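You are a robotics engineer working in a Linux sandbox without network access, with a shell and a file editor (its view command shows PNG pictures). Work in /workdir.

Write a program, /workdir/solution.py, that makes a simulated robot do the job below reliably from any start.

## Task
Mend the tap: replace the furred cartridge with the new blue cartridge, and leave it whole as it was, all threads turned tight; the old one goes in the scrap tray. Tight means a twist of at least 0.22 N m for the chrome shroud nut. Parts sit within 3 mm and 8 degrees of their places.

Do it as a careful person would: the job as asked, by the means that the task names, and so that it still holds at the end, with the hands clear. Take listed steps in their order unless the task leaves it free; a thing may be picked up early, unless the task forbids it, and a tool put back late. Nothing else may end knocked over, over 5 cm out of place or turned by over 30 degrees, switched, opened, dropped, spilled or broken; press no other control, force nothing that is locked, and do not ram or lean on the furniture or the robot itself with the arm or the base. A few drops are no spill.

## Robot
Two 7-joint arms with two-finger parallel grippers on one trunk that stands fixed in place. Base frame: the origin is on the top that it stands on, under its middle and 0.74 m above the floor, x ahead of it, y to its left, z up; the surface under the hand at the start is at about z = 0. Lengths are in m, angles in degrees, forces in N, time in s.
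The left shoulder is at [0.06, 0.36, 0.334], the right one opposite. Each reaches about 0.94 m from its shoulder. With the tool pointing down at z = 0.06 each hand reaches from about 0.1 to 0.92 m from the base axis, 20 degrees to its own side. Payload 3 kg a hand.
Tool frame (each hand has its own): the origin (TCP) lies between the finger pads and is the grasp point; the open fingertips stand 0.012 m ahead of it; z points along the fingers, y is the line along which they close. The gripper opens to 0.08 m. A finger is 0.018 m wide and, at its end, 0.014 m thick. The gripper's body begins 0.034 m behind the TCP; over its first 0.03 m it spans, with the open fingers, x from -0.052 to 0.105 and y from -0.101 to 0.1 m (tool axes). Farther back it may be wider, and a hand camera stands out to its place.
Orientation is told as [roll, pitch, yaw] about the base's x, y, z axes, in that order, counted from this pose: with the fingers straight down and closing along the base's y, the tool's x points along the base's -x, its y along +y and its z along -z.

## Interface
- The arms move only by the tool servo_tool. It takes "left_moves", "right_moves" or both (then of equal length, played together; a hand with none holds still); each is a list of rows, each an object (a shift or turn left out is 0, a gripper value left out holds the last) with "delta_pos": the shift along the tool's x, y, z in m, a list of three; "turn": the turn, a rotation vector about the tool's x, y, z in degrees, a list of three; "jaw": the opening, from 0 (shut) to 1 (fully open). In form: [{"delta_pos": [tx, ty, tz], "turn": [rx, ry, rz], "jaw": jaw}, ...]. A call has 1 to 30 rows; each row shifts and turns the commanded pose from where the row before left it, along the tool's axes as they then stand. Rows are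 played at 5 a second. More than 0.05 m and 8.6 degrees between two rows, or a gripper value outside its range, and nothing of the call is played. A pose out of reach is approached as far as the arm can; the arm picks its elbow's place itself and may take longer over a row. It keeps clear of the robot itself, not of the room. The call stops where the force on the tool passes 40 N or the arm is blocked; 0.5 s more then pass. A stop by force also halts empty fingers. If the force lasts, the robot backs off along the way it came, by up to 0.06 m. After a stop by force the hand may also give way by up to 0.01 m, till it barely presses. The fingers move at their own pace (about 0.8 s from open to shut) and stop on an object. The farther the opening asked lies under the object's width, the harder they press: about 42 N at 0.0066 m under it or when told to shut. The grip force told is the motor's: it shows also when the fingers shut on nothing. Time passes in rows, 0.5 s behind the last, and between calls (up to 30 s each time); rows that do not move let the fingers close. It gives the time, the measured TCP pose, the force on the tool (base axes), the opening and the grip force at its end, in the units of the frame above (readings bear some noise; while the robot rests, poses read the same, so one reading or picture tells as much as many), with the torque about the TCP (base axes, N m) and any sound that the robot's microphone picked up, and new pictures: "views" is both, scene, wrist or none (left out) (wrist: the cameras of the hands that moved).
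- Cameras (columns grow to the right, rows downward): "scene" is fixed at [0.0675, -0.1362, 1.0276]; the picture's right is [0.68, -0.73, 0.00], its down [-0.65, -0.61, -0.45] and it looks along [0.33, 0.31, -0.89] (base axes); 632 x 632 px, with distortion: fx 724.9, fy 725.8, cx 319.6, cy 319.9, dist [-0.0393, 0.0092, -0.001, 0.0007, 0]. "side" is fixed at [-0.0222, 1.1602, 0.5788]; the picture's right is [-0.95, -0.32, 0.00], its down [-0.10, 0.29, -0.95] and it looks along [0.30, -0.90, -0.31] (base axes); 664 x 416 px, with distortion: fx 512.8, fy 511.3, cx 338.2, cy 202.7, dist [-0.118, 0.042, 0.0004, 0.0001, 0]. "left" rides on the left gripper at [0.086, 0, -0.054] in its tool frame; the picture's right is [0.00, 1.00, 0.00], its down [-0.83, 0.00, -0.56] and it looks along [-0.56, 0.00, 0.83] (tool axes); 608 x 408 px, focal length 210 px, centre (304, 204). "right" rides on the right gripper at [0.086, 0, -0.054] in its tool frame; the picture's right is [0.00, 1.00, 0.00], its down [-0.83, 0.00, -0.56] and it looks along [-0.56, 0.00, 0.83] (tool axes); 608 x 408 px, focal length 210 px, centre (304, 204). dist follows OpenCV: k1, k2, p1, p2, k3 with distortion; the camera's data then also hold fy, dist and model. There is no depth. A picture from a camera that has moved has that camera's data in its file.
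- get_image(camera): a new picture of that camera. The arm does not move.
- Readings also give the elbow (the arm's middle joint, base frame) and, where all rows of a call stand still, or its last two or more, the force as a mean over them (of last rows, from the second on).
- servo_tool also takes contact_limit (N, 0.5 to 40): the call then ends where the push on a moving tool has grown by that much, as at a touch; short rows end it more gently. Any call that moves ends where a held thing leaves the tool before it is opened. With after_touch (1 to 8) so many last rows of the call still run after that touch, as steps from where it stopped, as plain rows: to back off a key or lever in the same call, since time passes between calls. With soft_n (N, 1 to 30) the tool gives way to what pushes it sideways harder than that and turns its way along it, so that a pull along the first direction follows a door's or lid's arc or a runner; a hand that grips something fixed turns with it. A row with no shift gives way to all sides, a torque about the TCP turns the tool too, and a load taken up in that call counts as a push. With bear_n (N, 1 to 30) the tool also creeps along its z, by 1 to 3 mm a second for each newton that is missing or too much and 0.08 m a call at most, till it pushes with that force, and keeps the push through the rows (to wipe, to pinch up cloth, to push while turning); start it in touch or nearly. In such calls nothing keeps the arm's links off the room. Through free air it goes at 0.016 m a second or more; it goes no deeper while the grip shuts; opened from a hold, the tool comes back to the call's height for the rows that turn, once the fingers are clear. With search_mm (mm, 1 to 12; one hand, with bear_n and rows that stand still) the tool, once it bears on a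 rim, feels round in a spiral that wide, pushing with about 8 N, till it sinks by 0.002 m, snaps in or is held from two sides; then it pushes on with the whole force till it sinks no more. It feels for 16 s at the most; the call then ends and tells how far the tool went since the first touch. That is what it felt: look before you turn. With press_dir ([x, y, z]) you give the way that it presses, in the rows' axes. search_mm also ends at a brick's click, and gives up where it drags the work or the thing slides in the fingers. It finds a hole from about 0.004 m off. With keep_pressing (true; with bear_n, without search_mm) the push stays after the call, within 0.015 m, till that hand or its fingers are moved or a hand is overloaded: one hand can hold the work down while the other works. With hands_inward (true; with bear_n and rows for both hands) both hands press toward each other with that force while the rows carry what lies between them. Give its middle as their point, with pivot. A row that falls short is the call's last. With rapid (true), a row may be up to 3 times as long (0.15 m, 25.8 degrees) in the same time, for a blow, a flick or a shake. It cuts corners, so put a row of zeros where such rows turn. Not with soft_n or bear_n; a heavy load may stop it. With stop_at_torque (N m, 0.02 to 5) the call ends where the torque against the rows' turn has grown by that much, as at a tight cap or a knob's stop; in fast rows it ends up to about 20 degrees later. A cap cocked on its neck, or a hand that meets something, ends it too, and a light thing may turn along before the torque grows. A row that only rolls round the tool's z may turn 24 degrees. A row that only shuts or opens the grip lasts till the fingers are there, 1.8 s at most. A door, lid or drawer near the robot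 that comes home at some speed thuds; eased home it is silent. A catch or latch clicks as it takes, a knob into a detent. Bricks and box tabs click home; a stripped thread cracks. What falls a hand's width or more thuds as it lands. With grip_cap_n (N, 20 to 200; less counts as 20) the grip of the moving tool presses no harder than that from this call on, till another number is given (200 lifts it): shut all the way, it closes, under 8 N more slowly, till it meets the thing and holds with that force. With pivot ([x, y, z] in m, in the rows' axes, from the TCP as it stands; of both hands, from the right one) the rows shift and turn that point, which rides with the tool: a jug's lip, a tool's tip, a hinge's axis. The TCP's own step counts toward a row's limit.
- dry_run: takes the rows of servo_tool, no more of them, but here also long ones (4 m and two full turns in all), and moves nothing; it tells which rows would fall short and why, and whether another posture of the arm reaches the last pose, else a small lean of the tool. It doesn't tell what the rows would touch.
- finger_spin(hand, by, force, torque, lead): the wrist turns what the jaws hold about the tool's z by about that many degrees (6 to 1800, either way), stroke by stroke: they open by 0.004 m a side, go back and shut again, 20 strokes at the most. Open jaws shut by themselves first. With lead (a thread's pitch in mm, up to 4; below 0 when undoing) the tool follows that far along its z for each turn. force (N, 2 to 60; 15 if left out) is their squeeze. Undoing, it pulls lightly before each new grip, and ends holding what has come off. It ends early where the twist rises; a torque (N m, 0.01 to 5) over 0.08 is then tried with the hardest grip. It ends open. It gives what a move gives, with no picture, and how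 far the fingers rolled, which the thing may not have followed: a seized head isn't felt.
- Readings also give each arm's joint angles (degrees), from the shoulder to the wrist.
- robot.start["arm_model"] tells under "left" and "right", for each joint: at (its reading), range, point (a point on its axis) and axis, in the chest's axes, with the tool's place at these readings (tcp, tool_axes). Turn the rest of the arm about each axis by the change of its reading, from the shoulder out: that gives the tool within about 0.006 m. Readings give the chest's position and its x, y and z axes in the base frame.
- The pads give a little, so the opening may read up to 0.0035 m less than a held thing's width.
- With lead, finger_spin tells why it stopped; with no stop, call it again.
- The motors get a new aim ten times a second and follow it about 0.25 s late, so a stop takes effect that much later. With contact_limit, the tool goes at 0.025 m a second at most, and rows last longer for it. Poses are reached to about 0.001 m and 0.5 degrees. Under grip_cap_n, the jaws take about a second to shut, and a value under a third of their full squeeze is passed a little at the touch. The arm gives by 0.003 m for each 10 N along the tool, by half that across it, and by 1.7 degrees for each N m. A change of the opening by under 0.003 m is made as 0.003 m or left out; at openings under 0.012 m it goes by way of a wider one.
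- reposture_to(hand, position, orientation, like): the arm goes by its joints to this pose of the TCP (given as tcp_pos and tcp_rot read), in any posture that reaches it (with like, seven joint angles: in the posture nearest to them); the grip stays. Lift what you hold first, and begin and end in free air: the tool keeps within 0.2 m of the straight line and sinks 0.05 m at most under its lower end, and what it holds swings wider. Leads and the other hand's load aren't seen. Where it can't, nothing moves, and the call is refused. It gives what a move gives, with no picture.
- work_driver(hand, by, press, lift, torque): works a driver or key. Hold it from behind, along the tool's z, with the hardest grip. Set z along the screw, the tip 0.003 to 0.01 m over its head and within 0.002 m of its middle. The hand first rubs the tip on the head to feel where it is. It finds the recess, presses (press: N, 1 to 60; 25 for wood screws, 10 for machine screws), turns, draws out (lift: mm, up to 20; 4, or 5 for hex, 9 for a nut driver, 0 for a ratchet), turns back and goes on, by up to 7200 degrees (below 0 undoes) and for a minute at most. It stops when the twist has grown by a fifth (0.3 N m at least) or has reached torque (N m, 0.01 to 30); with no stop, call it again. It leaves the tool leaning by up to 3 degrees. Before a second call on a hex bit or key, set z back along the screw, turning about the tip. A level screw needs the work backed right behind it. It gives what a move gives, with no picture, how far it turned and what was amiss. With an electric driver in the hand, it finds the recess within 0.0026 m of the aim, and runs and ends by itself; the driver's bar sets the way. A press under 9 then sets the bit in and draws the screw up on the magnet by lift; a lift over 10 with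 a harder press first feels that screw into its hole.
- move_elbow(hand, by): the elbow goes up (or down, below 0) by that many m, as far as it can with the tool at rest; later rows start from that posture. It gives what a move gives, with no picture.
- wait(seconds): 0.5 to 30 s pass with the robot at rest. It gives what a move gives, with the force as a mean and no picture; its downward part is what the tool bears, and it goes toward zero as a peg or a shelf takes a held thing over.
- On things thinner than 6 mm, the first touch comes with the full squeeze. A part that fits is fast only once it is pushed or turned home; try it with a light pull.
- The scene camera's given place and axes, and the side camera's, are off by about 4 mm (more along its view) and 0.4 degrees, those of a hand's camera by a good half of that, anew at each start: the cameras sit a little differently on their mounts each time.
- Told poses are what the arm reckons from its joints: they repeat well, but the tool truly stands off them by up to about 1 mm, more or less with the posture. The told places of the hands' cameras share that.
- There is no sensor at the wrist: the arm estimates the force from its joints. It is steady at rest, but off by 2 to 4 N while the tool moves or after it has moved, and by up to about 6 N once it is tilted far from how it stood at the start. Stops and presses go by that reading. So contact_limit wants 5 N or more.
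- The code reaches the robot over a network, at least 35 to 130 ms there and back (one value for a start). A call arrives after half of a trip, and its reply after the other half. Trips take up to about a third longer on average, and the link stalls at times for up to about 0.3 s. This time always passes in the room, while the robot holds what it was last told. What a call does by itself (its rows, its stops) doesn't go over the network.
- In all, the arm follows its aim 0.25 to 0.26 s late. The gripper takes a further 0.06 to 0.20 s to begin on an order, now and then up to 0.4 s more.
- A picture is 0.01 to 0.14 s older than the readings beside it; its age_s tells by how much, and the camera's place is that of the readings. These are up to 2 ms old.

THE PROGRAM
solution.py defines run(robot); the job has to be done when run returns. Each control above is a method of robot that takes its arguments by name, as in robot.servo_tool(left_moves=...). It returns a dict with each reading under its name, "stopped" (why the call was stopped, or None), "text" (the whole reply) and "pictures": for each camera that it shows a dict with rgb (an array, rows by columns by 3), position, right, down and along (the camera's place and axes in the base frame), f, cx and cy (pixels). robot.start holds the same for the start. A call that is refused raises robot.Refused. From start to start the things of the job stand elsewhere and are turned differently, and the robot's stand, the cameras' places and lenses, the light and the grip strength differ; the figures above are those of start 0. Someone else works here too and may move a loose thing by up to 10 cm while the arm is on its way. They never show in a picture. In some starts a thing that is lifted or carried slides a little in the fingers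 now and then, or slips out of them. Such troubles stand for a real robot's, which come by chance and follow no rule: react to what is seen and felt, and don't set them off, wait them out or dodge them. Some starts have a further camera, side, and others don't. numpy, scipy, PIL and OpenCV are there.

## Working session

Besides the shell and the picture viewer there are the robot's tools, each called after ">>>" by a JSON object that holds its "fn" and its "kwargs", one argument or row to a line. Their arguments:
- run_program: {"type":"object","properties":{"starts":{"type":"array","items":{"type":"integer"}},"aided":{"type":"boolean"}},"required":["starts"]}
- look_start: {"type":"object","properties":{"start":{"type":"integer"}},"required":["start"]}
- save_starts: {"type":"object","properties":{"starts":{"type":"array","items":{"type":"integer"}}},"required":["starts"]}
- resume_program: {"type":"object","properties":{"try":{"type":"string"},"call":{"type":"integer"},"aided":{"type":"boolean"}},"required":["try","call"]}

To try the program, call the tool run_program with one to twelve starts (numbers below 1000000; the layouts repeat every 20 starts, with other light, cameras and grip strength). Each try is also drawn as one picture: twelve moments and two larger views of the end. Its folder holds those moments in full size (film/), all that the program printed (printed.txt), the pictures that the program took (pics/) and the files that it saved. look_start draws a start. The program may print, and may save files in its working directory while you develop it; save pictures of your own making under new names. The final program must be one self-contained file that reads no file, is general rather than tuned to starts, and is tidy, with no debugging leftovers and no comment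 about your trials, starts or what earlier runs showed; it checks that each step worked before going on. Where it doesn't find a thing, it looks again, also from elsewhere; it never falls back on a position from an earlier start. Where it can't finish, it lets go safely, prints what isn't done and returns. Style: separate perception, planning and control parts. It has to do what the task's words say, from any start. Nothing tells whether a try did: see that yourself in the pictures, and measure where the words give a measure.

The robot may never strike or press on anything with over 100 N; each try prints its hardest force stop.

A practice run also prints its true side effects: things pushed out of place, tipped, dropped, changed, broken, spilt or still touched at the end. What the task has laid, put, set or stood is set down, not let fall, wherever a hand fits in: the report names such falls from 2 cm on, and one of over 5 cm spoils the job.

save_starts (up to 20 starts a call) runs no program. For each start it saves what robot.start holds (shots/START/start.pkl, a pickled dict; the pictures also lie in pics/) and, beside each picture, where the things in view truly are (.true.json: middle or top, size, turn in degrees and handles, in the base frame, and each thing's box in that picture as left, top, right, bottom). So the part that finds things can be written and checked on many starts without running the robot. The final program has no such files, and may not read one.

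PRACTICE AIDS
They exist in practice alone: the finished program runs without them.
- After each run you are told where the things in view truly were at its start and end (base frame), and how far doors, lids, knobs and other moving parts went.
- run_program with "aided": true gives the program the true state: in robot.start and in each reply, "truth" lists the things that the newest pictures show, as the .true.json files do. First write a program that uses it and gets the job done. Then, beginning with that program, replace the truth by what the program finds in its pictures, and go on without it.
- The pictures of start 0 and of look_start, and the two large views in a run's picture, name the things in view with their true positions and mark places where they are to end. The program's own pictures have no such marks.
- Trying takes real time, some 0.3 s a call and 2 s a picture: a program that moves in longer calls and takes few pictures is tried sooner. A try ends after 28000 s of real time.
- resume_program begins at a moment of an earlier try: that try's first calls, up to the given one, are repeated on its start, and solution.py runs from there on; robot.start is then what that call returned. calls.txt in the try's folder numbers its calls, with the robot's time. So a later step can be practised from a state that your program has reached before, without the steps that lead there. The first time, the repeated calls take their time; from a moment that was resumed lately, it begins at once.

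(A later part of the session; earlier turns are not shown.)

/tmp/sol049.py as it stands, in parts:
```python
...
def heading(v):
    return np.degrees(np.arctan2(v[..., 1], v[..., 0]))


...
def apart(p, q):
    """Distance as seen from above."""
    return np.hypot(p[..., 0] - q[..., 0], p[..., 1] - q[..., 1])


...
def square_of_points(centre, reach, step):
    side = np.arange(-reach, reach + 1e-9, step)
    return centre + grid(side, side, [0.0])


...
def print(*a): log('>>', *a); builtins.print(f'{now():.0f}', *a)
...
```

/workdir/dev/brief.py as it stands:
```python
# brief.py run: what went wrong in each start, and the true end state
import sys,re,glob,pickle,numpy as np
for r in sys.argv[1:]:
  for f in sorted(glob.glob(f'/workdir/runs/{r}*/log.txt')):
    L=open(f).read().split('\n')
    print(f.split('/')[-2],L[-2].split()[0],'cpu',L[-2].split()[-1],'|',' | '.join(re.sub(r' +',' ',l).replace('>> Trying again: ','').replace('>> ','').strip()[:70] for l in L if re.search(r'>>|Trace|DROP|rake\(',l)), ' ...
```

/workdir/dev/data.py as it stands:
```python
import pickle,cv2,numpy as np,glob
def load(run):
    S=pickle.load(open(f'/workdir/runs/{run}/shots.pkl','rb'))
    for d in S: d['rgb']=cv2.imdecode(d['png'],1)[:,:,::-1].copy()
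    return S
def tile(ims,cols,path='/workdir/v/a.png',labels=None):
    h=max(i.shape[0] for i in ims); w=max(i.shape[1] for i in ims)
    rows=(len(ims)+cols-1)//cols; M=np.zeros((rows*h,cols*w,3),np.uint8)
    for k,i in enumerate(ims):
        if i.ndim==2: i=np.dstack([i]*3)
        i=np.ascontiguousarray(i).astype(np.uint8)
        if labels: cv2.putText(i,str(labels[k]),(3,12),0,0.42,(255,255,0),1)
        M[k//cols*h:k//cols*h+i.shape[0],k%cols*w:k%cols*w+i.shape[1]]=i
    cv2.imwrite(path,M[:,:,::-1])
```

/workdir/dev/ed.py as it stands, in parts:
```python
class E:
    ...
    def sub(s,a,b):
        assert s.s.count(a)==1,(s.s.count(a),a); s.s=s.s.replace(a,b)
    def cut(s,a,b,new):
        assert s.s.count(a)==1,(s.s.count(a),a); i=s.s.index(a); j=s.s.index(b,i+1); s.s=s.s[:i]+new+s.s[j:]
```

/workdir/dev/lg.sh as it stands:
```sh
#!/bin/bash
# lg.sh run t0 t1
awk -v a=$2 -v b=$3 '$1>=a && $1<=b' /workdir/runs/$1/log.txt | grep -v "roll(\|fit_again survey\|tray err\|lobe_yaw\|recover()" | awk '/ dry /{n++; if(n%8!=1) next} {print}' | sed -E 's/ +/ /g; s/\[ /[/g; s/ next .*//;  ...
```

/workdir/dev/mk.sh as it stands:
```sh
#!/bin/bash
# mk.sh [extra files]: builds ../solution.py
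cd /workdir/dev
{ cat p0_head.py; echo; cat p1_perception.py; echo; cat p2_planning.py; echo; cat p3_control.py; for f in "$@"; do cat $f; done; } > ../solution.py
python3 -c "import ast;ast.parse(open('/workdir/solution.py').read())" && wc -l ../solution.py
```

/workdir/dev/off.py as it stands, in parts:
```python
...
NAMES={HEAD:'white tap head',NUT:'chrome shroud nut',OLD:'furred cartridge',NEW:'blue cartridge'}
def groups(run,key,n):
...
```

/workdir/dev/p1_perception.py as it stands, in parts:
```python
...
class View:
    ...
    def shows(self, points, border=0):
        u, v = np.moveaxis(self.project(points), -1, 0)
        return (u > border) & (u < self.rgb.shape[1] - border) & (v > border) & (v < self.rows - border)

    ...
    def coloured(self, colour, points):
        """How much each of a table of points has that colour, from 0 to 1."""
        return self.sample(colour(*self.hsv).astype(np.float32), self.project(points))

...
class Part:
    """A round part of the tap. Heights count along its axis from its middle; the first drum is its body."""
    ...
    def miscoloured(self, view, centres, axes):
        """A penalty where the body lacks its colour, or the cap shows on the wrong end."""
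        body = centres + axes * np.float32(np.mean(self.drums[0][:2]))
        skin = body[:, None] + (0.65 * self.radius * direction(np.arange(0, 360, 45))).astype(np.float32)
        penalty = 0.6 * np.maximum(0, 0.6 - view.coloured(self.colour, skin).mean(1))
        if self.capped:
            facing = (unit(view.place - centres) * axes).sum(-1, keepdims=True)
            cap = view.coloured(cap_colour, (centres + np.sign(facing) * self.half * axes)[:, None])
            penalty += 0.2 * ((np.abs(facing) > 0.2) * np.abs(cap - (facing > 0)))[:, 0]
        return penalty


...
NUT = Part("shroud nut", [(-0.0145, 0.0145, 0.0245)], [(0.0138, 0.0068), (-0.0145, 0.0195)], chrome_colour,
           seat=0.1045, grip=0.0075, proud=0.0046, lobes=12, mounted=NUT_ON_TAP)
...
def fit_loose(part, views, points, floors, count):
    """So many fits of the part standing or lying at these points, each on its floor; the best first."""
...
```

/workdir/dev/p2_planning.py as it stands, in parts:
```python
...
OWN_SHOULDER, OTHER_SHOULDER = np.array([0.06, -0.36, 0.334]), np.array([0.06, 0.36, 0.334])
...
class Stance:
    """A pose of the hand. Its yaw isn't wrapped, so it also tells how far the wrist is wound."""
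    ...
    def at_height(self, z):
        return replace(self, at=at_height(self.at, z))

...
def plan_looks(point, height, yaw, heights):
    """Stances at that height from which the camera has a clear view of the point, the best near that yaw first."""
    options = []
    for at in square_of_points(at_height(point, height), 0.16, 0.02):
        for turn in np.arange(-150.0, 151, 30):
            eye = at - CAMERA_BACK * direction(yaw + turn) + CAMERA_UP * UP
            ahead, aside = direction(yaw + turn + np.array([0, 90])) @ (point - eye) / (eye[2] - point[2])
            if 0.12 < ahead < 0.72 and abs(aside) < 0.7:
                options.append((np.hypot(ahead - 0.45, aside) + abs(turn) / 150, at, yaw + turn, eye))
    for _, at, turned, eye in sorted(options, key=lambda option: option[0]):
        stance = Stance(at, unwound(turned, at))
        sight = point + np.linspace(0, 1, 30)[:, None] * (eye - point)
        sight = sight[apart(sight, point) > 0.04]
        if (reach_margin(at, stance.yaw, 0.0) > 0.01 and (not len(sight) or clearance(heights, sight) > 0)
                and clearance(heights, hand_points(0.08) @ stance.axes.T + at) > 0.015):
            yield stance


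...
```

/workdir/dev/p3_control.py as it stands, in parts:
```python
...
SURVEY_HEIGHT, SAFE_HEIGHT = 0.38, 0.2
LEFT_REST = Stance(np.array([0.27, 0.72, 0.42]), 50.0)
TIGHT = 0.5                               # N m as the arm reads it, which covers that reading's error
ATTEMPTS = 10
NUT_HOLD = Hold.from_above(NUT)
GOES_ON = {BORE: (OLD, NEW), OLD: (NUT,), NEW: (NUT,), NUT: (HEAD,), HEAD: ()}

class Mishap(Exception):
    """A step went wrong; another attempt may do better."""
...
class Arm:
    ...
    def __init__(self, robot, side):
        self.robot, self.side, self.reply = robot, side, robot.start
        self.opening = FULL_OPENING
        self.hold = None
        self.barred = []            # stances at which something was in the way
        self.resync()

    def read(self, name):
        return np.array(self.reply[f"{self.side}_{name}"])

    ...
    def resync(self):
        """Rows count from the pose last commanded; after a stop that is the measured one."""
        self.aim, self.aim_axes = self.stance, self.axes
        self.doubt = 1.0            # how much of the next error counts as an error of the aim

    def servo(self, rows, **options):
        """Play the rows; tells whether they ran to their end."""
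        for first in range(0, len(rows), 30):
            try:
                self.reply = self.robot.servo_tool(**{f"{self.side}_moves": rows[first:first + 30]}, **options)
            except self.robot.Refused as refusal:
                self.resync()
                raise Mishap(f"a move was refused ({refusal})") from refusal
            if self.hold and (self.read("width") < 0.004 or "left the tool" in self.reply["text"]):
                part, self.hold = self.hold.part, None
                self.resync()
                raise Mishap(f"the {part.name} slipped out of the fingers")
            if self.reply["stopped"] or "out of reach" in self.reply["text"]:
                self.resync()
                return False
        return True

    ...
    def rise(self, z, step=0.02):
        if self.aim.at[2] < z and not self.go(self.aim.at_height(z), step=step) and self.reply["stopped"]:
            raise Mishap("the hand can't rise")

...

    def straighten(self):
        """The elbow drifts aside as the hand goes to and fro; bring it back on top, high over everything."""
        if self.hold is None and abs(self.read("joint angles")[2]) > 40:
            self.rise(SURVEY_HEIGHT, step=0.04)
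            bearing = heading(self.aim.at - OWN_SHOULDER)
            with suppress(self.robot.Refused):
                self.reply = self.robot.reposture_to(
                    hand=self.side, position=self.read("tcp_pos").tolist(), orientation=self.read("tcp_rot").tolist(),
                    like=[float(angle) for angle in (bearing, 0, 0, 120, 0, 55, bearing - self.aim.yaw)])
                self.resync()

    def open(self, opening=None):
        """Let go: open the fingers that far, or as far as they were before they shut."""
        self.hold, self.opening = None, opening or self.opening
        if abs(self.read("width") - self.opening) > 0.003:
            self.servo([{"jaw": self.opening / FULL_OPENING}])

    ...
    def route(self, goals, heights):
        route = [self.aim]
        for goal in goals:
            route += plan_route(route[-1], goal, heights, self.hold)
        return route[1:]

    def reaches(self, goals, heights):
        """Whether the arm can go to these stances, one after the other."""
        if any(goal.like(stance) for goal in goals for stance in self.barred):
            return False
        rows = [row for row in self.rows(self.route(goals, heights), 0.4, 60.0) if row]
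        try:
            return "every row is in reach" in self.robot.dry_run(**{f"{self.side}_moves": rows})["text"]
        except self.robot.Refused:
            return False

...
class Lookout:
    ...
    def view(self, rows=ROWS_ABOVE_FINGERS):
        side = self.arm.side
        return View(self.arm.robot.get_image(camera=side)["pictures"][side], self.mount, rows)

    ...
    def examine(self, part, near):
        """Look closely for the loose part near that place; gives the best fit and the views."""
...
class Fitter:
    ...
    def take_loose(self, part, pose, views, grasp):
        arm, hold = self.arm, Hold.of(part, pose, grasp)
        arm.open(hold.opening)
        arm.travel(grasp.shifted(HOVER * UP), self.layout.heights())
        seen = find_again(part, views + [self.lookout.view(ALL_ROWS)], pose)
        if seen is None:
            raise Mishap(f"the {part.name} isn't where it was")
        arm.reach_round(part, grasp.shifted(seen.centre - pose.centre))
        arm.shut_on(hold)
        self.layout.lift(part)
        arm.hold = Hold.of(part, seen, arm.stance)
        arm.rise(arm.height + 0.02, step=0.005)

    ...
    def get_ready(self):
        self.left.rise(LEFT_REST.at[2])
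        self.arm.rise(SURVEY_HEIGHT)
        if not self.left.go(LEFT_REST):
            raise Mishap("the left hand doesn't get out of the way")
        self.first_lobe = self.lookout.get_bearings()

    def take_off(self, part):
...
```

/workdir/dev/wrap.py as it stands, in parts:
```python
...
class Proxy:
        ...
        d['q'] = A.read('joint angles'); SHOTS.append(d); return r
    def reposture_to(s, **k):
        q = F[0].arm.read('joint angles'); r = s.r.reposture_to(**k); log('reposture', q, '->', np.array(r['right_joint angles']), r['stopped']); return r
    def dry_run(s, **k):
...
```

```bash
cd /workdir/dev; for f in w7 w8 w9; do echo "== $f"; cat $f.py; done; ls -la /tmp/*.pkl
```

```text
== w7
import sys; sys.argv=['x','1']
from u9 import *
for s,p,h in [(13,(-87,56),-123),(6,(-71,61),75),(0,(-96,26),-97),(0,(-84,22),49),(7,(-72,43),109)]:
    L=synth(s); L.stack=[BORE]; ax=direction(float(h)); q=L.tap+np.array([*p,0])/1000
    pose=Pose(at_height(q,L.floor(q)+0.0139),ax); L.lay(NEW,pose); H=L.heights(without=NEW)
    print(s,p,h,'loose',{k.name:np.round((v.centre-L.tap)[:2]*1000) for k,v in L.loose.items()},'tray',np.round((L.tray.centre-L.tap)*1000))
    for along in (-0.024,-0.003,0.017,0.026):
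        out=[]
        for yw in unwound(h+np.array([0.,180]),q):
            for tilt in (-38,-23,0,23,38,52):
                st=Stance(pose.centre+along*ax,yw,tilt); P=hand_points(0.046)@st.axes.T+st.at
                c=P[:,2]-on_map(H,P); out.append(f'{c.min()*1000:.0f}/{reach_margin(st.at,yw,tilt)*1000:.0f}')
        print('  ',along,' '.join(out))
== w8
import sys; sys.argv=['x','1']
from u9 import *
for h in (180,175,185,170,190):
    L=synth(13); L.stack=[BORE]; ax=direction(float(h)); q=L.tap+np.array([-93,26,0])/1000
    L.loose[HEAD]=Pose(np.array([0.269,0.139,0.027])); L.loose[NUT]=Pose(np.array([0.338,-0.152,0.015]))
    pose=Pose(at_height(q,L.floor(q)+0.0139),ax); L.lay(NEW,pose)
    print(L.tap,h,solve(L,NEW,pose))
    H=L.heights(without=NEW); L.lay(NEW,pose)
    print([(g.at*1000,g.yaw,g.tilt) for g in islice(plan_any_grasps(NEW,pose,H,80.),3)])
== w9
from off import *
import pickle
from multiprocessing import Pool
# false fits: best fit of each part over the search views, away from where it truly is
def work(run):
    out=[]
    G=groups(run,'examine(',2)
    for V,T,t,tag in G[::2]:
        c=V[0].place+V[0].axes[2]*0; 
        # the point both views look at
        S=np.array([v.place for v in V]); 
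        known=[np.array(x['centre']) for k,x in T.items() if k in NAMES.values()]
        pts=square_of_points(at_height(S.mean(0),0),0.09,0.006)
        pts=pts[np.all([v.shows(at_height(pts,0.025),30) for v in V],0)]
        pts=pts[np.all([apart(pts,k)>0.04 for k in known]+[np.ones(len(pts),bool)],0)]
        if len(pts)<5: continue
        for part in (HEAD,NUT,OLD,NEW):
            p=fit_loose(part,V,np.r_[pts,pts],np.r_[np.zeros(len(pts)),np.full(len(pts),0.012)],2)[0]
            out.append((run,t,part.name,p.score,p.centre,crop(V[0],p.centre,45,2).astype(np.uint8)))
    return out
with Pool(2) as P: R=sum(P.map(work,['051_start69','051_start70','051_start74','051_start75','050_start72','050_start73']),[])
ims=[];lab=[]
for part in (HEAD,NUT,OLD,NEW):
    X=sorted([r for r in R if r[2]==part.name],key=lambda r:-r[3]); print(part.name,len(X),[round(r[3],2) for r in X[:10]])
    ims+=[r[5] for r in X[:8]]; lab+=[f'{r[2][:6]} {r[3]:.2f}' for r in X[:8]]
tile(ims,8,labels=lab)
-rw-r--r-- 1 agent agent    41023 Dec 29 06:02 /tmp/fa.pkl
-rw-r--r-- 1 agent agent 33623198 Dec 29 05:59 /tmp/nut.pkl
-rw-r--r-- 1 agent agent  5866590 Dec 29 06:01 /tmp/old.pkl
-rw-r--r-- 1 agent agent    16630 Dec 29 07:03 /tmp/u23.pkl
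```

```bash
cd /workdir/dev; cat > w11.py <<'E'
from off import *
import pickle
from multiprocessing import Pool
orig=Part.miscoloured
def work(run):
    out=[]
    G=groups(run,'examine(',2)
    for V,T,t,tag in G[::2]:
        S=np.array([v.place for v in V]); 
        known=[np.array(x['centre']) for k,x in T.items() if k in NAMES.values()]
        pts=square_of_points(at_height(S.mean(0),0),0.09,0.006)
        pts=pts[np.all([v.shows(at_height(pts,0.025),30) for v in V],0)]
        pts=pts[np.all([apart(pts,k)>0.04 for k in known]+[np.ones(len(pts),bool)],0)]
        if len(pts)<5: continue
        row=[]
        for cap in (0,0.06,0.1,1):
            Part.miscoloured=lambda s,*a: np.minimum(orig(s,*a),cap)
            row.append(fit_loose(NUT,V,np.r_[pts,pts],np.r_[np.zeros(len(pts)),np.full(len(pts),0.012)],2)[0].score)
        out.append(row)
    return out
with Pool(2) as P: R=np.array(sum(P.map(work,['051_start69','051_start70','051_start74','051_start75','050_start72','050_start73']),[]))
print(len(R)); print(-np.sort(-R,0)[:8].T)
E
time ./py w11.py
```

```text
145
[[0.4  0.39 0.37 0.37 0.36 0.36 0.36 0.36]
 [0.4  0.37 0.36 0.34 0.33 0.31 0.3  0.3 ]
 [0.4  0.37 0.36 0.34 0.29 0.27 0.27 0.27]
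 [0.4  0.37 0.36 0.34 0.27 0.26 0.25 0.25]]
real	4m27.626s
user	7m19.335s
sys	0m2.943s
```

```bash
cd /workdir/dev; cat ed.py; ./py - <<'E'
from ed import *
with E('p1_perception.py') as e:
    e.sub("""        penalty = 0.6 * np.maximum(0, 0.6 - view.coloured(self.colour, skin).mean(1))
""","""        most = 0.1 if self.colour is chrome_colour else 1.0         # chrome may mirror any colour
        penalty = np.clip(0.6 * (0.6 - view.coloured(self.colour, skin).mean(1)), 0, most)
""")
with E('p2_planning.py') as e:
    e.sub("""                options.append((np.hypot(ahead - 0.45, aside) + abs(turn) / 150, at, yaw + turn, eye))
""","""                cramp = 10 * max(0.0, 0.28 - apart(at, OTHER_SHOULDER))
                options.append((np.hypot(ahead - 0.45, aside) + abs(turn) / 150 + cramp, at, yaw + turn, eye))
""")
with E('p3_control.py') as e:
    e.sub("""LEFT_REST = Stance(np.array([0.27, 0.72, 0.42]), 50.0)
""","""LEFT_REST = Stance(np.array([0.33, 0.82, 0.45]), 50.0)
LEFT_POSTURE = (20, 0, -80, 90, 0, 90, 0)     # which turns the shoulder's housing out of the right hand's way
""")
    e.cut("    def straighten(self):","    def open(self, opening=None):",'''    def reposture(self, like):
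        """Take the posture nearest to these joint angles; the hand ends where it is."""
        with suppress(self.robot.Refused):
            self.reply = self.robot.reposture_to(
                hand=self.side, position=self.read("tcp_pos").tolist(), orientation=self.read("tcp_rot").tolist(),
                like=[float(angle) for angle in like])
            self.resync()

    def straighten(self):
        """The elbow drifts aside as the hand goes to and fro; bring it back on top, high over everything."""
        if self.hold is None and abs(self.read("joint angles")[2]) > 40:
            self.rise(SURVEY_HEIGHT, step=0.04)
            bearing = heading(self.aim.at - OWN_SHOULDER)
            self.reposture((bearing, 0, 0, 120, 0, 55, bearing - self.aim.yaw))

''')
    e.sub("""        rows = [row for row in self.rows(self.route(goals, heights), 0.4, 60.0) if row]
""","""        route = self.route(goals, heights)
        versions = ([row for row in self.rows(route, 0.02 * size, 12.0 * size) if row] for size in range(1, 30))
        rows = next(rows for rows in versions if len(rows) <= MOST_ROWS)
""")
    e.sub("""        for first in range(0, len(rows), 30):
""","""        for first in range(0, len(rows), MOST_ROWS):
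""")
    e.sub("""rows[first:first + 30]}, **options)""","""rows[first:first + MOST_ROWS]}, **options)""")
    e.sub("""ATTEMPTS = 10
""","""ATTEMPTS = 10
MOST_ROWS = 30                            # in one call
""")
    e.sub("""        if seen is None:
            raise""","""        if seen is None:
            arm.barred.append(grasp)
            raise""")
    e.sub("""            raise Mishap("the left hand doesn't get out of the way")
""","""            raise Mishap("the left hand doesn't get out of the way")
        self.left.reposture(LEFT_POSTURE)
""")
    e.sub("self.barred = []            # stances at which something was in the way","self.barred = []            # stances that were tried in vain")
E
grep -n "def open(self" -B3 -A3 p3_control.py; sed -i "s/def reposture_to(s, \*\*k):/def reposture_to(s, **k):/; s/q = F\[0\].arm.read('joint angles'); r = s.r.reposture_to(\*\*k); log('reposture', q, '->', np.array(r\['right_joint angles'\]), r\['stopped'\])/h = k['hand']; q = np.array(F[0].arm.reply[h + '_joint angles']); r = s.r.reposture_to(**k); log('reposture', h, q, '->', np.array(r[h + '_joint angles']), r['stopped'])/" wrap.py; grep -n reposture wrap.py; ./mk.sh wrap.py; awk 'length>120' p*.py
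```

```text
class E:
    def __init__(s,f): s.f='/workdir/dev/'+f; s.s=open(s.f).read()
    def __enter__(s): return s
    def __exit__(s,t,*a):
        if t is None: open(s.f,'w').write(s.s)
    def sub(s,a,b):
        assert s.s.count(a)==1,(s.s.count(a),a); s.s=s.s.replace(a,b)
    def cut(s,a,b,new):
        assert s.s.count(a)==1,(s.s.count(a),a); i=s.s.index(a); j=s.s.index(b,i+1); s.s=s.s[:i]+new+s.s[j:]
136-            bearing = heading(self.aim.at - OWN_SHOULDER)
137-            self.reposture((bearing, 0, 0, 120, 0, 55, bearing - self.aim.yaw))
138-
139:    def open(self, opening=None):
140-        """Let go: open the fingers that far, or as far as they were before they shut."""
141-        self.hold, self.opening = None, opening or self.opening
142-        if abs(self.read("width") - self.opening) > 0.003:
71:    def reposture_to(s, **k):
72:        h = k['hand']; q = np.array(F[0].arm.reply[h + '_joint angles']); r = s.r.reposture_to(**k); log('reposture', h, q, '->', np.array(r[h + '_joint angles']), r['stopped']); return r
1712 ../solution.py
```

>>> {"fn": "run_program", "kwargs": {
  "starts": [128,148,130,139,134,136,135,131],
  "aided": true
}}

```text
start 128: the program ran to its end; ended at 727 s after 499 calls; force stops 0; side effects: none; picture: runs/056_start128/film.png
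truly, at the start (base frame, m): blue cartridge middle [0.267, 0.383, 0.042], turned -9.0 degrees; chrome shroud nut middle [0.385, 0.17, 0.104], turned -90.0 degrees; white tap head middle [0.385, 0.17, 0.137], turned -90.0 degrees; scrap top [0.415, 0.375, 0.016], turned -90.0 degrees; pillar tap leaflet middle [0.607, 0.277, 0.133], turned -87.0 degrees; scrap tray middle [0.415, 0.375, 0.023], turned -90.0 degrees; pillar tap body middle [0.357, 0.17, 0.057], turned -90.0 degrees; yellow t-shirt middle [0.437, -0.095, 0.022], its own corners (two of the hem, then the upper outer ends) [[0.387, -0.118, 0.003], [0.441, -0.089, 0.002], [0.469, -0.157, 0.001], [0.393, 0.02, 0.002]], the middle of its top edge [0.482, -0.06, 0.002], 22% lying open; tap parts board middle [0.355, 0.265, 0.006], turned -90.0 degrees
truly, at the end (base frame, m): blue cartridge middle [0.384, 0.171, 0.108], turned -26.0 degrees; chrome shroud nut middle [0.384, 0.171, 0.104], turned 7.0 degrees; white tap head middle [0.384, 0.171, 0.137], turned -90.0 degrees; furred cartridge middle [0.396, 0.345, 0.046], turned -85.0 degrees; scrap top [0.415, 0.375, 0.016], turned -90.0 degrees; scrap tray middle [0.415, 0.375, 0.023], turned -90.0 degrees; tap parts board middle [0.355, 0.265, 0.006], turned -90.0 degrees; pillar tap leaflet middle [0.607, 0.277, 0.133], turned -87.0 degrees; pillar tap body middle [0.357, 0.171, 0.057], turned -91.0 degrees
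727 The tap is mended.

start 148: the program ran to its end; ended at 625 s after 341 calls; force stops 0; side effects: none; picture: runs/056_start148/film.png
truly, at the start (base frame, m): blue cartridge middle [0.267, 0.383, 0.042], turned -9.0 degrees; chrome shroud nut middle [0.385, 0.17, 0.104], turned -90.0 degrees; white tap head middle [0.385, 0.17, 0.137], turned -90.0 degrees; scrap top [0.415, 0.375, 0.016], turned -90.0 degrees; pillar tap leaflet middle [0.607, 0.277, 0.133], turned -87.0 degrees; yellow t-shirt middle [0.437, -0.095, 0.022], its own corners (two of the hem, then the upper outer ends) [[0.387, -0.118, 0.003], [0.441, -0.089, 0.002], [0.469, -0.157, 0.001], [0.393, 0.02, 0.002]], the middle of its top edge [0.482, -0.06, 0.002], 22% lying open; scrap tray middle [0.415, 0.375, 0.023], turned -90.0 degrees; pillar tap body middle [0.357, 0.17, 0.057], turned -90.0 degrees; tap parts board middle [0.355, 0.265, 0.006], turned -90.0 degrees
truly, at the end (base frame, m): blue cartridge middle [0.386, 0.171, 0.108], turned -25.0 degrees; chrome shroud nut middle [0.386, 0.171, 0.104], turned 9.0 degrees; white tap head middle [0.386, 0.171, 0.137], turned -89.0 degrees; furred cartridge middle [0.396, 0.344, 0.046], turned -84.0 degrees; scrap top [0.415, 0.376, 0.016], turned -90.0 degrees; scrap tray middle [0.415, 0.376, 0.023], turned -90.0 degrees; tap parts board middle [0.355, 0.266, 0.006], turned -90.0 degrees; pillar tap leaflet middle [0.607, 0.277, 0.133], turned -87.0 degrees; pillar tap body middle [0.358, 0.171, 0.057], turned -90.0 degrees
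625 The tap is mended.

start 130: the program ran to its end; ended at 639 s after 358 calls; force stops 0; side effects: none; picture: runs/056_start130/film.png
truly, at the start (base frame, m): blue cartridge middle [0.222, 0.321, 0.042], turned -162.0 degrees; chrome shroud nut middle [0.335, 0.17, 0.104], turned -90.0 degrees; white tap head middle [0.335, 0.17, 0.137], turned -90.0 degrees; scrap top [0.365, 0.375, 0.016], turned -90.0 degrees; pillar tap leaflet middle [0.554, 0.272, 0.133], turned -91.0 degrees; pillar tap body middle [0.307, 0.17, 0.057], turned -90.0 degrees; yellow t-shirt middle [0.387, -0.095, 0.022], its own corners (two of the hem, then the upper outer ends) [[0.336, -0.118, 0.003], [0.391, -0.089, 0.002], [0.419, -0.157, 0.001], [0.343, 0.02, 0.002]], the middle of its top edge [0.432, -0.06, 0.002], 22% lying open; tap parts board middle [0.305, 0.265, 0.006], turned -90.0 degrees; scrap tray middle [0.365, 0.375, 0.023], turned -90.0 degrees
truly, at the end (base frame, m): blue cartridge middle [0.335, 0.17, 0.108], turned -173.0 degrees; chrome shroud nut middle [0.335, 0.17, 0.104], turned 15.0 degrees; white tap head middle [0.335, 0.17, 0.137], turned -90.0 degrees; furred cartridge middle [0.345, 0.344, 0.046], turned -85.0 degrees; scrap top [0.365, 0.375, 0.016], turned -90.0 degrees; scrap tray middle [0.365, 0.375, 0.023], turned -90.0 degrees; tap parts board middle [0.305, 0.265, 0.006], turned -90.0 degrees; pillar tap leaflet middle [0.554, 0.272, 0.133], turned -91.0 degrees; pillar tap body middle [0.307, 0.17, 0.057], turned -90.0 degrees
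truly, parts that move: radiator bleed knob turns from 0 (shut) to 180 (open) degrees: -0 at the start, -0 to -0 on the way, -0 at the end
639 The tap is mended.

start 139: the program ran to its end; ended at 668 s after 373 calls; force stops 0; side effects: none; picture: runs/056_start139/film.png
truly, at the start (base frame, m): blue cartridge middle [0.182, 0.223, 0.042], turned -3.0 degrees; chrome shroud nut middle [0.335, 0.12, 0.104], turned -90.0 degrees; white tap head middle [0.335, 0.12, 0.137], turned -90.0 degrees; scrap top [0.365, 0.325, 0.016], turned -90.0 degrees; pillar tap leaflet middle [0.563, 0.234, 0.133], turned -87.0 degrees; yellow t-shirt middle [0.387, -0.145, 0.022], its own corners (two of the hem, then the upper outer ends) [[0.336, -0.168, 0.003], [0.391, -0.139, 0.002], [0.419, -0.207, 0.001], [0.343, -0.03, 0.002]], the middle of its top edge [0.432, -0.11, 0.002], 22% lying open; pillar tap body middle [0.307, 0.12, 0.057], turned -90.0 degrees; scrap tray middle [0.365, 0.325, 0.023], turned -90.0 degrees
truly, at the end (base frame, m): blue cartridge middle [0.336, 0.119, 0.108], turned -13.0 degrees; chrome shroud nut middle [0.335, 0.12, 0.104], turned -167.0 degrees; white tap head middle [0.335, 0.12, 0.137], turned -90.0 degrees; furred cartridge middle [0.365, 0.324, 0.046], turned -84.0 degrees; scrap top [0.365, 0.325, 0.016], turned -90.0 degrees; scrap tray middle [0.365, 0.325, 0.023], turned -90.0 degrees; tap parts board middle [0.305, 0.215, 0.006], turned -90.0 degrees; pillar tap leaflet middle [0.563, 0.234, 0.133], turned -87.0 degrees; pillar tap body middle [0.307, 0.12, 0.057], turned -90.0 degrees
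75 Trying again: the blue cartridge isn't where it was.
668 The tap is mended.

start 134: the program ran to its end; ended at 645 s after 361 calls; force stops 0; side effects: none; picture: runs/056_start134/film.png
truly, at the start (base frame, m): blue cartridge middle [0.258, 0.231, 0.042], turned -99.0 degrees; chrome shroud nut middle [0.385, 0.12, 0.104], turned -90.0 degrees; white tap head middle [0.385, 0.12, 0.137], turned -90.0 degrees; scrap top [0.415, 0.325, 0.016], turned -90.0 degrees; pillar tap leaflet middle [0.61, 0.195, 0.133], turned -93.0 degrees; pillar tap body middle [0.357, 0.12, 0.057], turned -90.0 degrees; scrap tray middle [0.415, 0.325, 0.023], turned -90.0 degrees; yellow t-shirt middle [0.437, -0.145, 0.022], its own corners (two of the hem, then the upper outer ends) [[0.387, -0.168, 0.003], [0.441, -0.139, 0.002], [0.469, -0.207, 0.001], [0.393, -0.03, 0.002]], the middle of its top edge [0.482, -0.11, 0.002], 22% lying open; tap parts board middle [0.355, 0.215, 0.006], turned -90.0 degrees
truly, at the end (base frame, m): blue cartridge middle [0.386, 0.122, 0.108], turned -115.0 degrees; chrome shroud nut middle [0.386, 0.122, 0.104], turned -22.0 degrees; white tap head middle [0.386, 0.122, 0.137], turned -89.0 degrees; furred cartridge middle [0.406, 0.317, 0.046], turned -83.0 degrees; scrap top [0.415, 0.326, 0.016], turned -90.0 degrees; scrap tray middle [0.415, 0.326, 0.023], turned -90.0 degrees; tap parts board middle [0.355, 0.216, 0.006], turned -90.0 degrees; pillar tap body middle [0.358, 0.122, 0.057], turned -90.0 degrees; pillar tap leaflet middle [0.61, 0.195, 0.133], turned -93.0 degrees
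645 The tap is mended.

start 136: the program ran to its end; ended at 622 s after 340 calls; force stops 0; side effects: none; picture: runs/056_start136/film.png
truly, at the start (base frame, m): blue cartridge middle [0.24, 0.168, 0.042], turned -143.0 degrees; chrome shroud nut middle [0.385, 0.12, 0.104], turned -90.0 degrees; white tap head middle [0.385, 0.12, 0.137], turned -90.0 degrees; scrap top [0.38, 0.292, 0.016], turned -85.0 degrees; scrap tray middle [0.38, 0.292, 0.023], turned -85.0 degrees; pillar tap leaflet middle [0.608, 0.212, 0.133], turned -88.0 degrees; tap parts board middle [0.355, 0.215, 0.006], turned -90.0 degrees; pillar tap body middle [0.357, 0.12, 0.057], turned -90.0 degrees; yellow t-shirt middle [0.437, -0.145, 0.022], its own corners (two of the hem, then the upper outer ends) [[0.386, -0.168, 0.003], [0.441, -0.139, 0.002], [0.469, -0.207, 0.001], [0.393, -0.03, 0.002]], the middle of its top edge [0.482, -0.11, 0.002], 22% lying open
truly, at the end (base frame, m): blue cartridge middle [0.385, 0.121, 0.108], turned -158.0 degrees; chrome shroud nut middle [0.385, 0.12, 0.104], turned 7.0 degrees; white tap head middle [0.385, 0.12, 0.137], turned -88.0 degrees; furred cartridge middle [0.382, 0.292, 0.046], turned -82.0 degrees; scrap top [0.38, 0.292, 0.016], turned -85.0 degrees; scrap tray middle [0.38, 0.292, 0.023], turned -85.0 degrees; tap parts board middle [0.355, 0.215, 0.006], turned -90.0 degrees; pillar tap body middle [0.357, 0.12, 0.057], turned -90.0 degrees; pillar tap leaflet middle [0.608, 0.212, 0.133], turned -88.0 degrees
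622 The tap is mended.

start 135: the program ran to its end; ended at 854 s after 457 calls; force stops 0; side effects: none; picture: runs/056_start135/film.png
truly, at the start (base frame, m): blue cartridge middle [0.24, 0.274, 0.042], turned 103.0 degrees; chrome shroud nut middle [0.385, 0.07, 0.104], turned -90.0 degrees; white tap head middle [0.385, 0.07, 0.137], turned -90.0 degrees; scrap top [0.354, 0.233, 0.016], turned 103.0 degrees; pillar tap leaflet middle [0.605, 0.19, 0.133], turned -90.0 degrees; pillar tap body middle [0.357, 0.07, 0.057], turned -90.0 degrees; scrap tray middle [0.354, 0.233, 0.023], turned 103.0 degrees
truly, at the end (base frame, m): blue cartridge middle [0.385, 0.07, 0.108], turned 20.0 degrees; chrome shroud nut middle [0.385, 0.07, 0.104], turned -24.0 degrees; white tap head middle [0.385, 0.07, 0.137], turned -91.0 degrees; furred cartridge middle [0.353, 0.234, 0.046], turned -84.0 degrees; scrap top [0.354, 0.233, 0.016], turned 103.0 degrees; scrap tray middle [0.354, 0.233, 0.023], turned 103.0 degrees; tap parts board middle [0.355, 0.165, 0.006], turned -90.0 degrees; pillar tap body middle [0.357, 0.07, 0.057], turned -90.0 degrees; pillar tap leaflet middle [0.605, 0.19, 0.133], turned -90.0 degrees; mini purple jam jar middle [0.325, 0.365, -0.161], turned -90.0 degrees; green tea carton middle [0.49, 0.365, -0.151], turned -90.0 degrees
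313 Trying again: the furred cartridge slipped out of the fingers.
404 Trying again: the blue cartridge slipped out of the fingers.
523 Trying again: the fingers didn't get the shroud nut.
854 The tap is mended.

start 131: the program ran to its end; ended at 862 s after 461 calls; force stops 0; side effects: none; picture: runs/056_start131/film.png
truly, at the start (base frame, m): blue cartridge middle [0.173, 0.065, 0.014], turned -91.0 degrees; chrome shroud nut middle [0.385, -0.03, 0.104], turned -90.0 degrees; white tap head middle [0.385, -0.03, 0.137], turned -90.0 degrees; scrap top [0.351, 0.149, 0.016], turned -178.0 degrees; pillar tap leaflet middle [0.604, 0.076, 0.133], turned -90.0 degrees; yellow t-shirt middle [0.437, -0.295, 0.022], its own corners (two of the hem, then the upper outer ends) [[0.386, -0.318, 0.003], [0.441, -0.289, 0.002], [0.469, -0.357, 0.001], [0.393, -0.18, 0.002]], the middle of its top edge [0.482, -0.26, 0.002], 22% lying open; pillar tap body middle [0.357, -0.03, 0.057], turned -90.0 degrees
truly, at the end (base frame, m): blue cartridge middle [0.385, -0.03, 0.108], turned -46.0 degrees; chrome shroud nut middle [0.385, -0.03, 0.104], turned -4.0 degrees; white tap head middle [0.385, -0.03, 0.137], turned -134.0 degrees; furred cartridge middle [0.35, 0.152, 0.046], turned -75.0 degrees; scrap top [0.351, 0.152, 0.016], turned -180.0 degrees; scrap tray middle [0.351, 0.152, 0.023], turned -180.0 degrees; tap parts board middle [0.355, 0.065, 0.006], turned -90.0 degrees; pillar tap body middle [0.357, -0.03, 0.057], turned -90.0 degrees; pillar tap leaflet middle [0.604, 0.076, 0.133], turned -90.0 degrees
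215 Trying again: the head slipped out of the fingers.
862 The tap is mended.
```

```bash
cd /workdir/dev; ./py brief.py 056; ./lg.sh 056_start128 0 175 190 | head -60; grep -c " dry " ../runs/056_*/log.txt; grep -h "reposture left" ../runs/056_*/log.txt
```

```text
056_start128 727.3 cpu 27 | 727.3 The tap is mended. | rearr 0
056_start130 639.2 cpu 30 | 639.2 The tap is mended. | rearr 1
056_start131 861.9 cpu 53 | 215.1 the head slipped out of the fingers. | 861.9 The tap is mended. | rearr 4
056_start134 645.0 cpu 27 | 645.0 The tap is mended. | rearr 0
056_start135 853.5 cpu 50 | 312.7 the furred cartridge slipped out of the fingers. | 403.8 the blue cartridge slipped out of the fingers. | 522.6 the fingers didn't get the shroud nut. | 853.5 The tap is mended. | rearr 1
056_start136 621.8 cpu 27 | 621.8 The tap is mended. | rearr 0
056_start139 667.5 cpu 33 | 74.9 the blue cartridge isn't where it was. | 667.5 The tap is mended. | rearr 2
056_start148 624.7 cpu 27 | 624.7 The tap is mended. | rearr 0
 2.9 reposture left [-27.7 -34.1 -0.1 134.1 -0.1 79.9 -27.8] -> [14. -15. -66.4 106.9 -13.7 79.6 1. ] None
 38.1 calibrate get_bearings [0.1 0.2 -0.2 3.7 -4.4 0.4] err [0.1 0.2] 
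 51.7 fit_loose locate NEW at [267.3 382.6 42. ] lean 0 score 0.38 err [0.3 -0.4 -0. ] tilt 0
 62.8 fit_loose examine OLD at [267.5 383. 42. ] lean 0 score 0.25
 62.8 fit_loose examine NEW at [267.2 383.1 42. ] lean 0 score 0.55 err [0.2 0.1 -0. ] tilt 0
 62.8 take_off(head)
 87.5 fit_on_tap sight_tap head at [384.5 170.4 136.5] lean 0 score 0.62 err [-0.5 0.4 -0.5] tilt 0 
 87.5 take_from_tap(head,.,.)
 97.5 shut_on(head) -> . <[384.8 170.5 138.5] y104 t0> w 41.4 F [0.2 2.4 0.1]
 97.5 note [384.3 170.2 174.4] ['heard: pop']
 100.8 set_down(<[233. 49. 16.5] y104 t0>)
 108.3 feel_down(0.0165,0.0140) -> True <[233. 49.2 16.4] y104 t0> w 41.4 F [-0.4 0.2 1. ]
 111.0 fit_again set_down head at [232.9 48.9 14.5] lean 0 score 0.63 err [-0.1 -0.1 -0.5] tilt 0 
 111.0 fit_again set_down head at [232.9 48.9 14.5] lean 0 score 0.63 err [-0.1 -0.1 -0.5] tilt 0 
 111.0 fit_again set_down head at [232.9 48.9 14.5] lean 0 score 0.63 err [-0.1 -0.1 -0.5] tilt 0 
 111.0 take_off(NUT)
 124.8 reposture right [114.9 14.6 -52.7 99. 12. 72.4 54.5] -> [67.1 9.5 0.3 99.2 0.1 71.4 62.3] None
 137.4 fit_on_tap sight_tap NUT at [385.4 170. 106. ] lean 0 score 0.40 err [0.4 0. 2. ] tilt 0 
 137.4 take_from_tap(NUT,.,.)
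 150.0 shut_on(NUT) -> . <[385.4 169.5 114.8] y15 t0> w 48.2 F [2.8 1.1 -0.6]
 150.0 unscrew()
 159.8 shut_on(NUT) -> . <[384.9 169.6 114.7] y15 t-0> w 48.2 F [-1.1 -0.3 -0.5]
 169.5 shut_on(NUT) -> . <[384.8 169.5 115.4] y15 t0> w 48.2 F [-1.2 0.4 1.7]
../runs/056_start128/log.txt:0
../runs/056_start130/log.txt:6
../runs/056_start131/log.txt:0
../runs/056_start134/log.txt:0
../runs/056_start135/log.txt:2
../runs/056_start136/log.txt:0
../runs/056_start139/log.txt:8
../runs/056_start148/log.txt:0
   2.9 reposture left [-27.7 -34.1  -0.1 134.1  -0.1  79.9 -27.8] -> [ 14.  -15.  -66.4 106.9 -13.7  79.6   1. ] None
   2.5 reposture left [-29.3 -33.1  -2.  133.2  -1.1  79.8 -30.8] -> [ 14.  -15.2 -66.2 107.1 -14.2  79.5   1.3] None
   2.8 reposture left [ 7.2  4.9  4.8 95.2 -0.4 80.  12. ] -> [ 13.8 -15.  -66.1 107.  -14.   79.6   0.9] None
   0.0 reposture left [ -9.6 -44.6  -3.2 144.7  -2.2  79.8 -11.5] -> [ 14.6 -16.3 -66.3 107.3 -14.9  79.7   2. ] None
   0.0 reposture left [  2.2 -40.9  -2.8 142.9  -1.8  78.1   0.5] -> [ 13.5 -15.  -65.7 107.  -14.1  79.6   1.1] None
   0.0 reposture left [  1.5 -39.6  -1.5 147.2  -1.   72.4   0.6] -> [ 13.5 -15.2 -65.8 107.2 -14.3  79.3   1. ] None
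   2.7 reposture left [-30.9 -31.5   2.9 132.1   1.6  79.4 -28.8] -> [ 14.  -15.1 -66.4 106.9 -13.8  79.4   1.2] None
   2.7 reposture left [-12.  -31.6  -2.5 132.2  -1.4  79.5 -13.9] -> [ 13.8 -15.1 -65.9 107.1 -14.4  79.3   1.5] None
```

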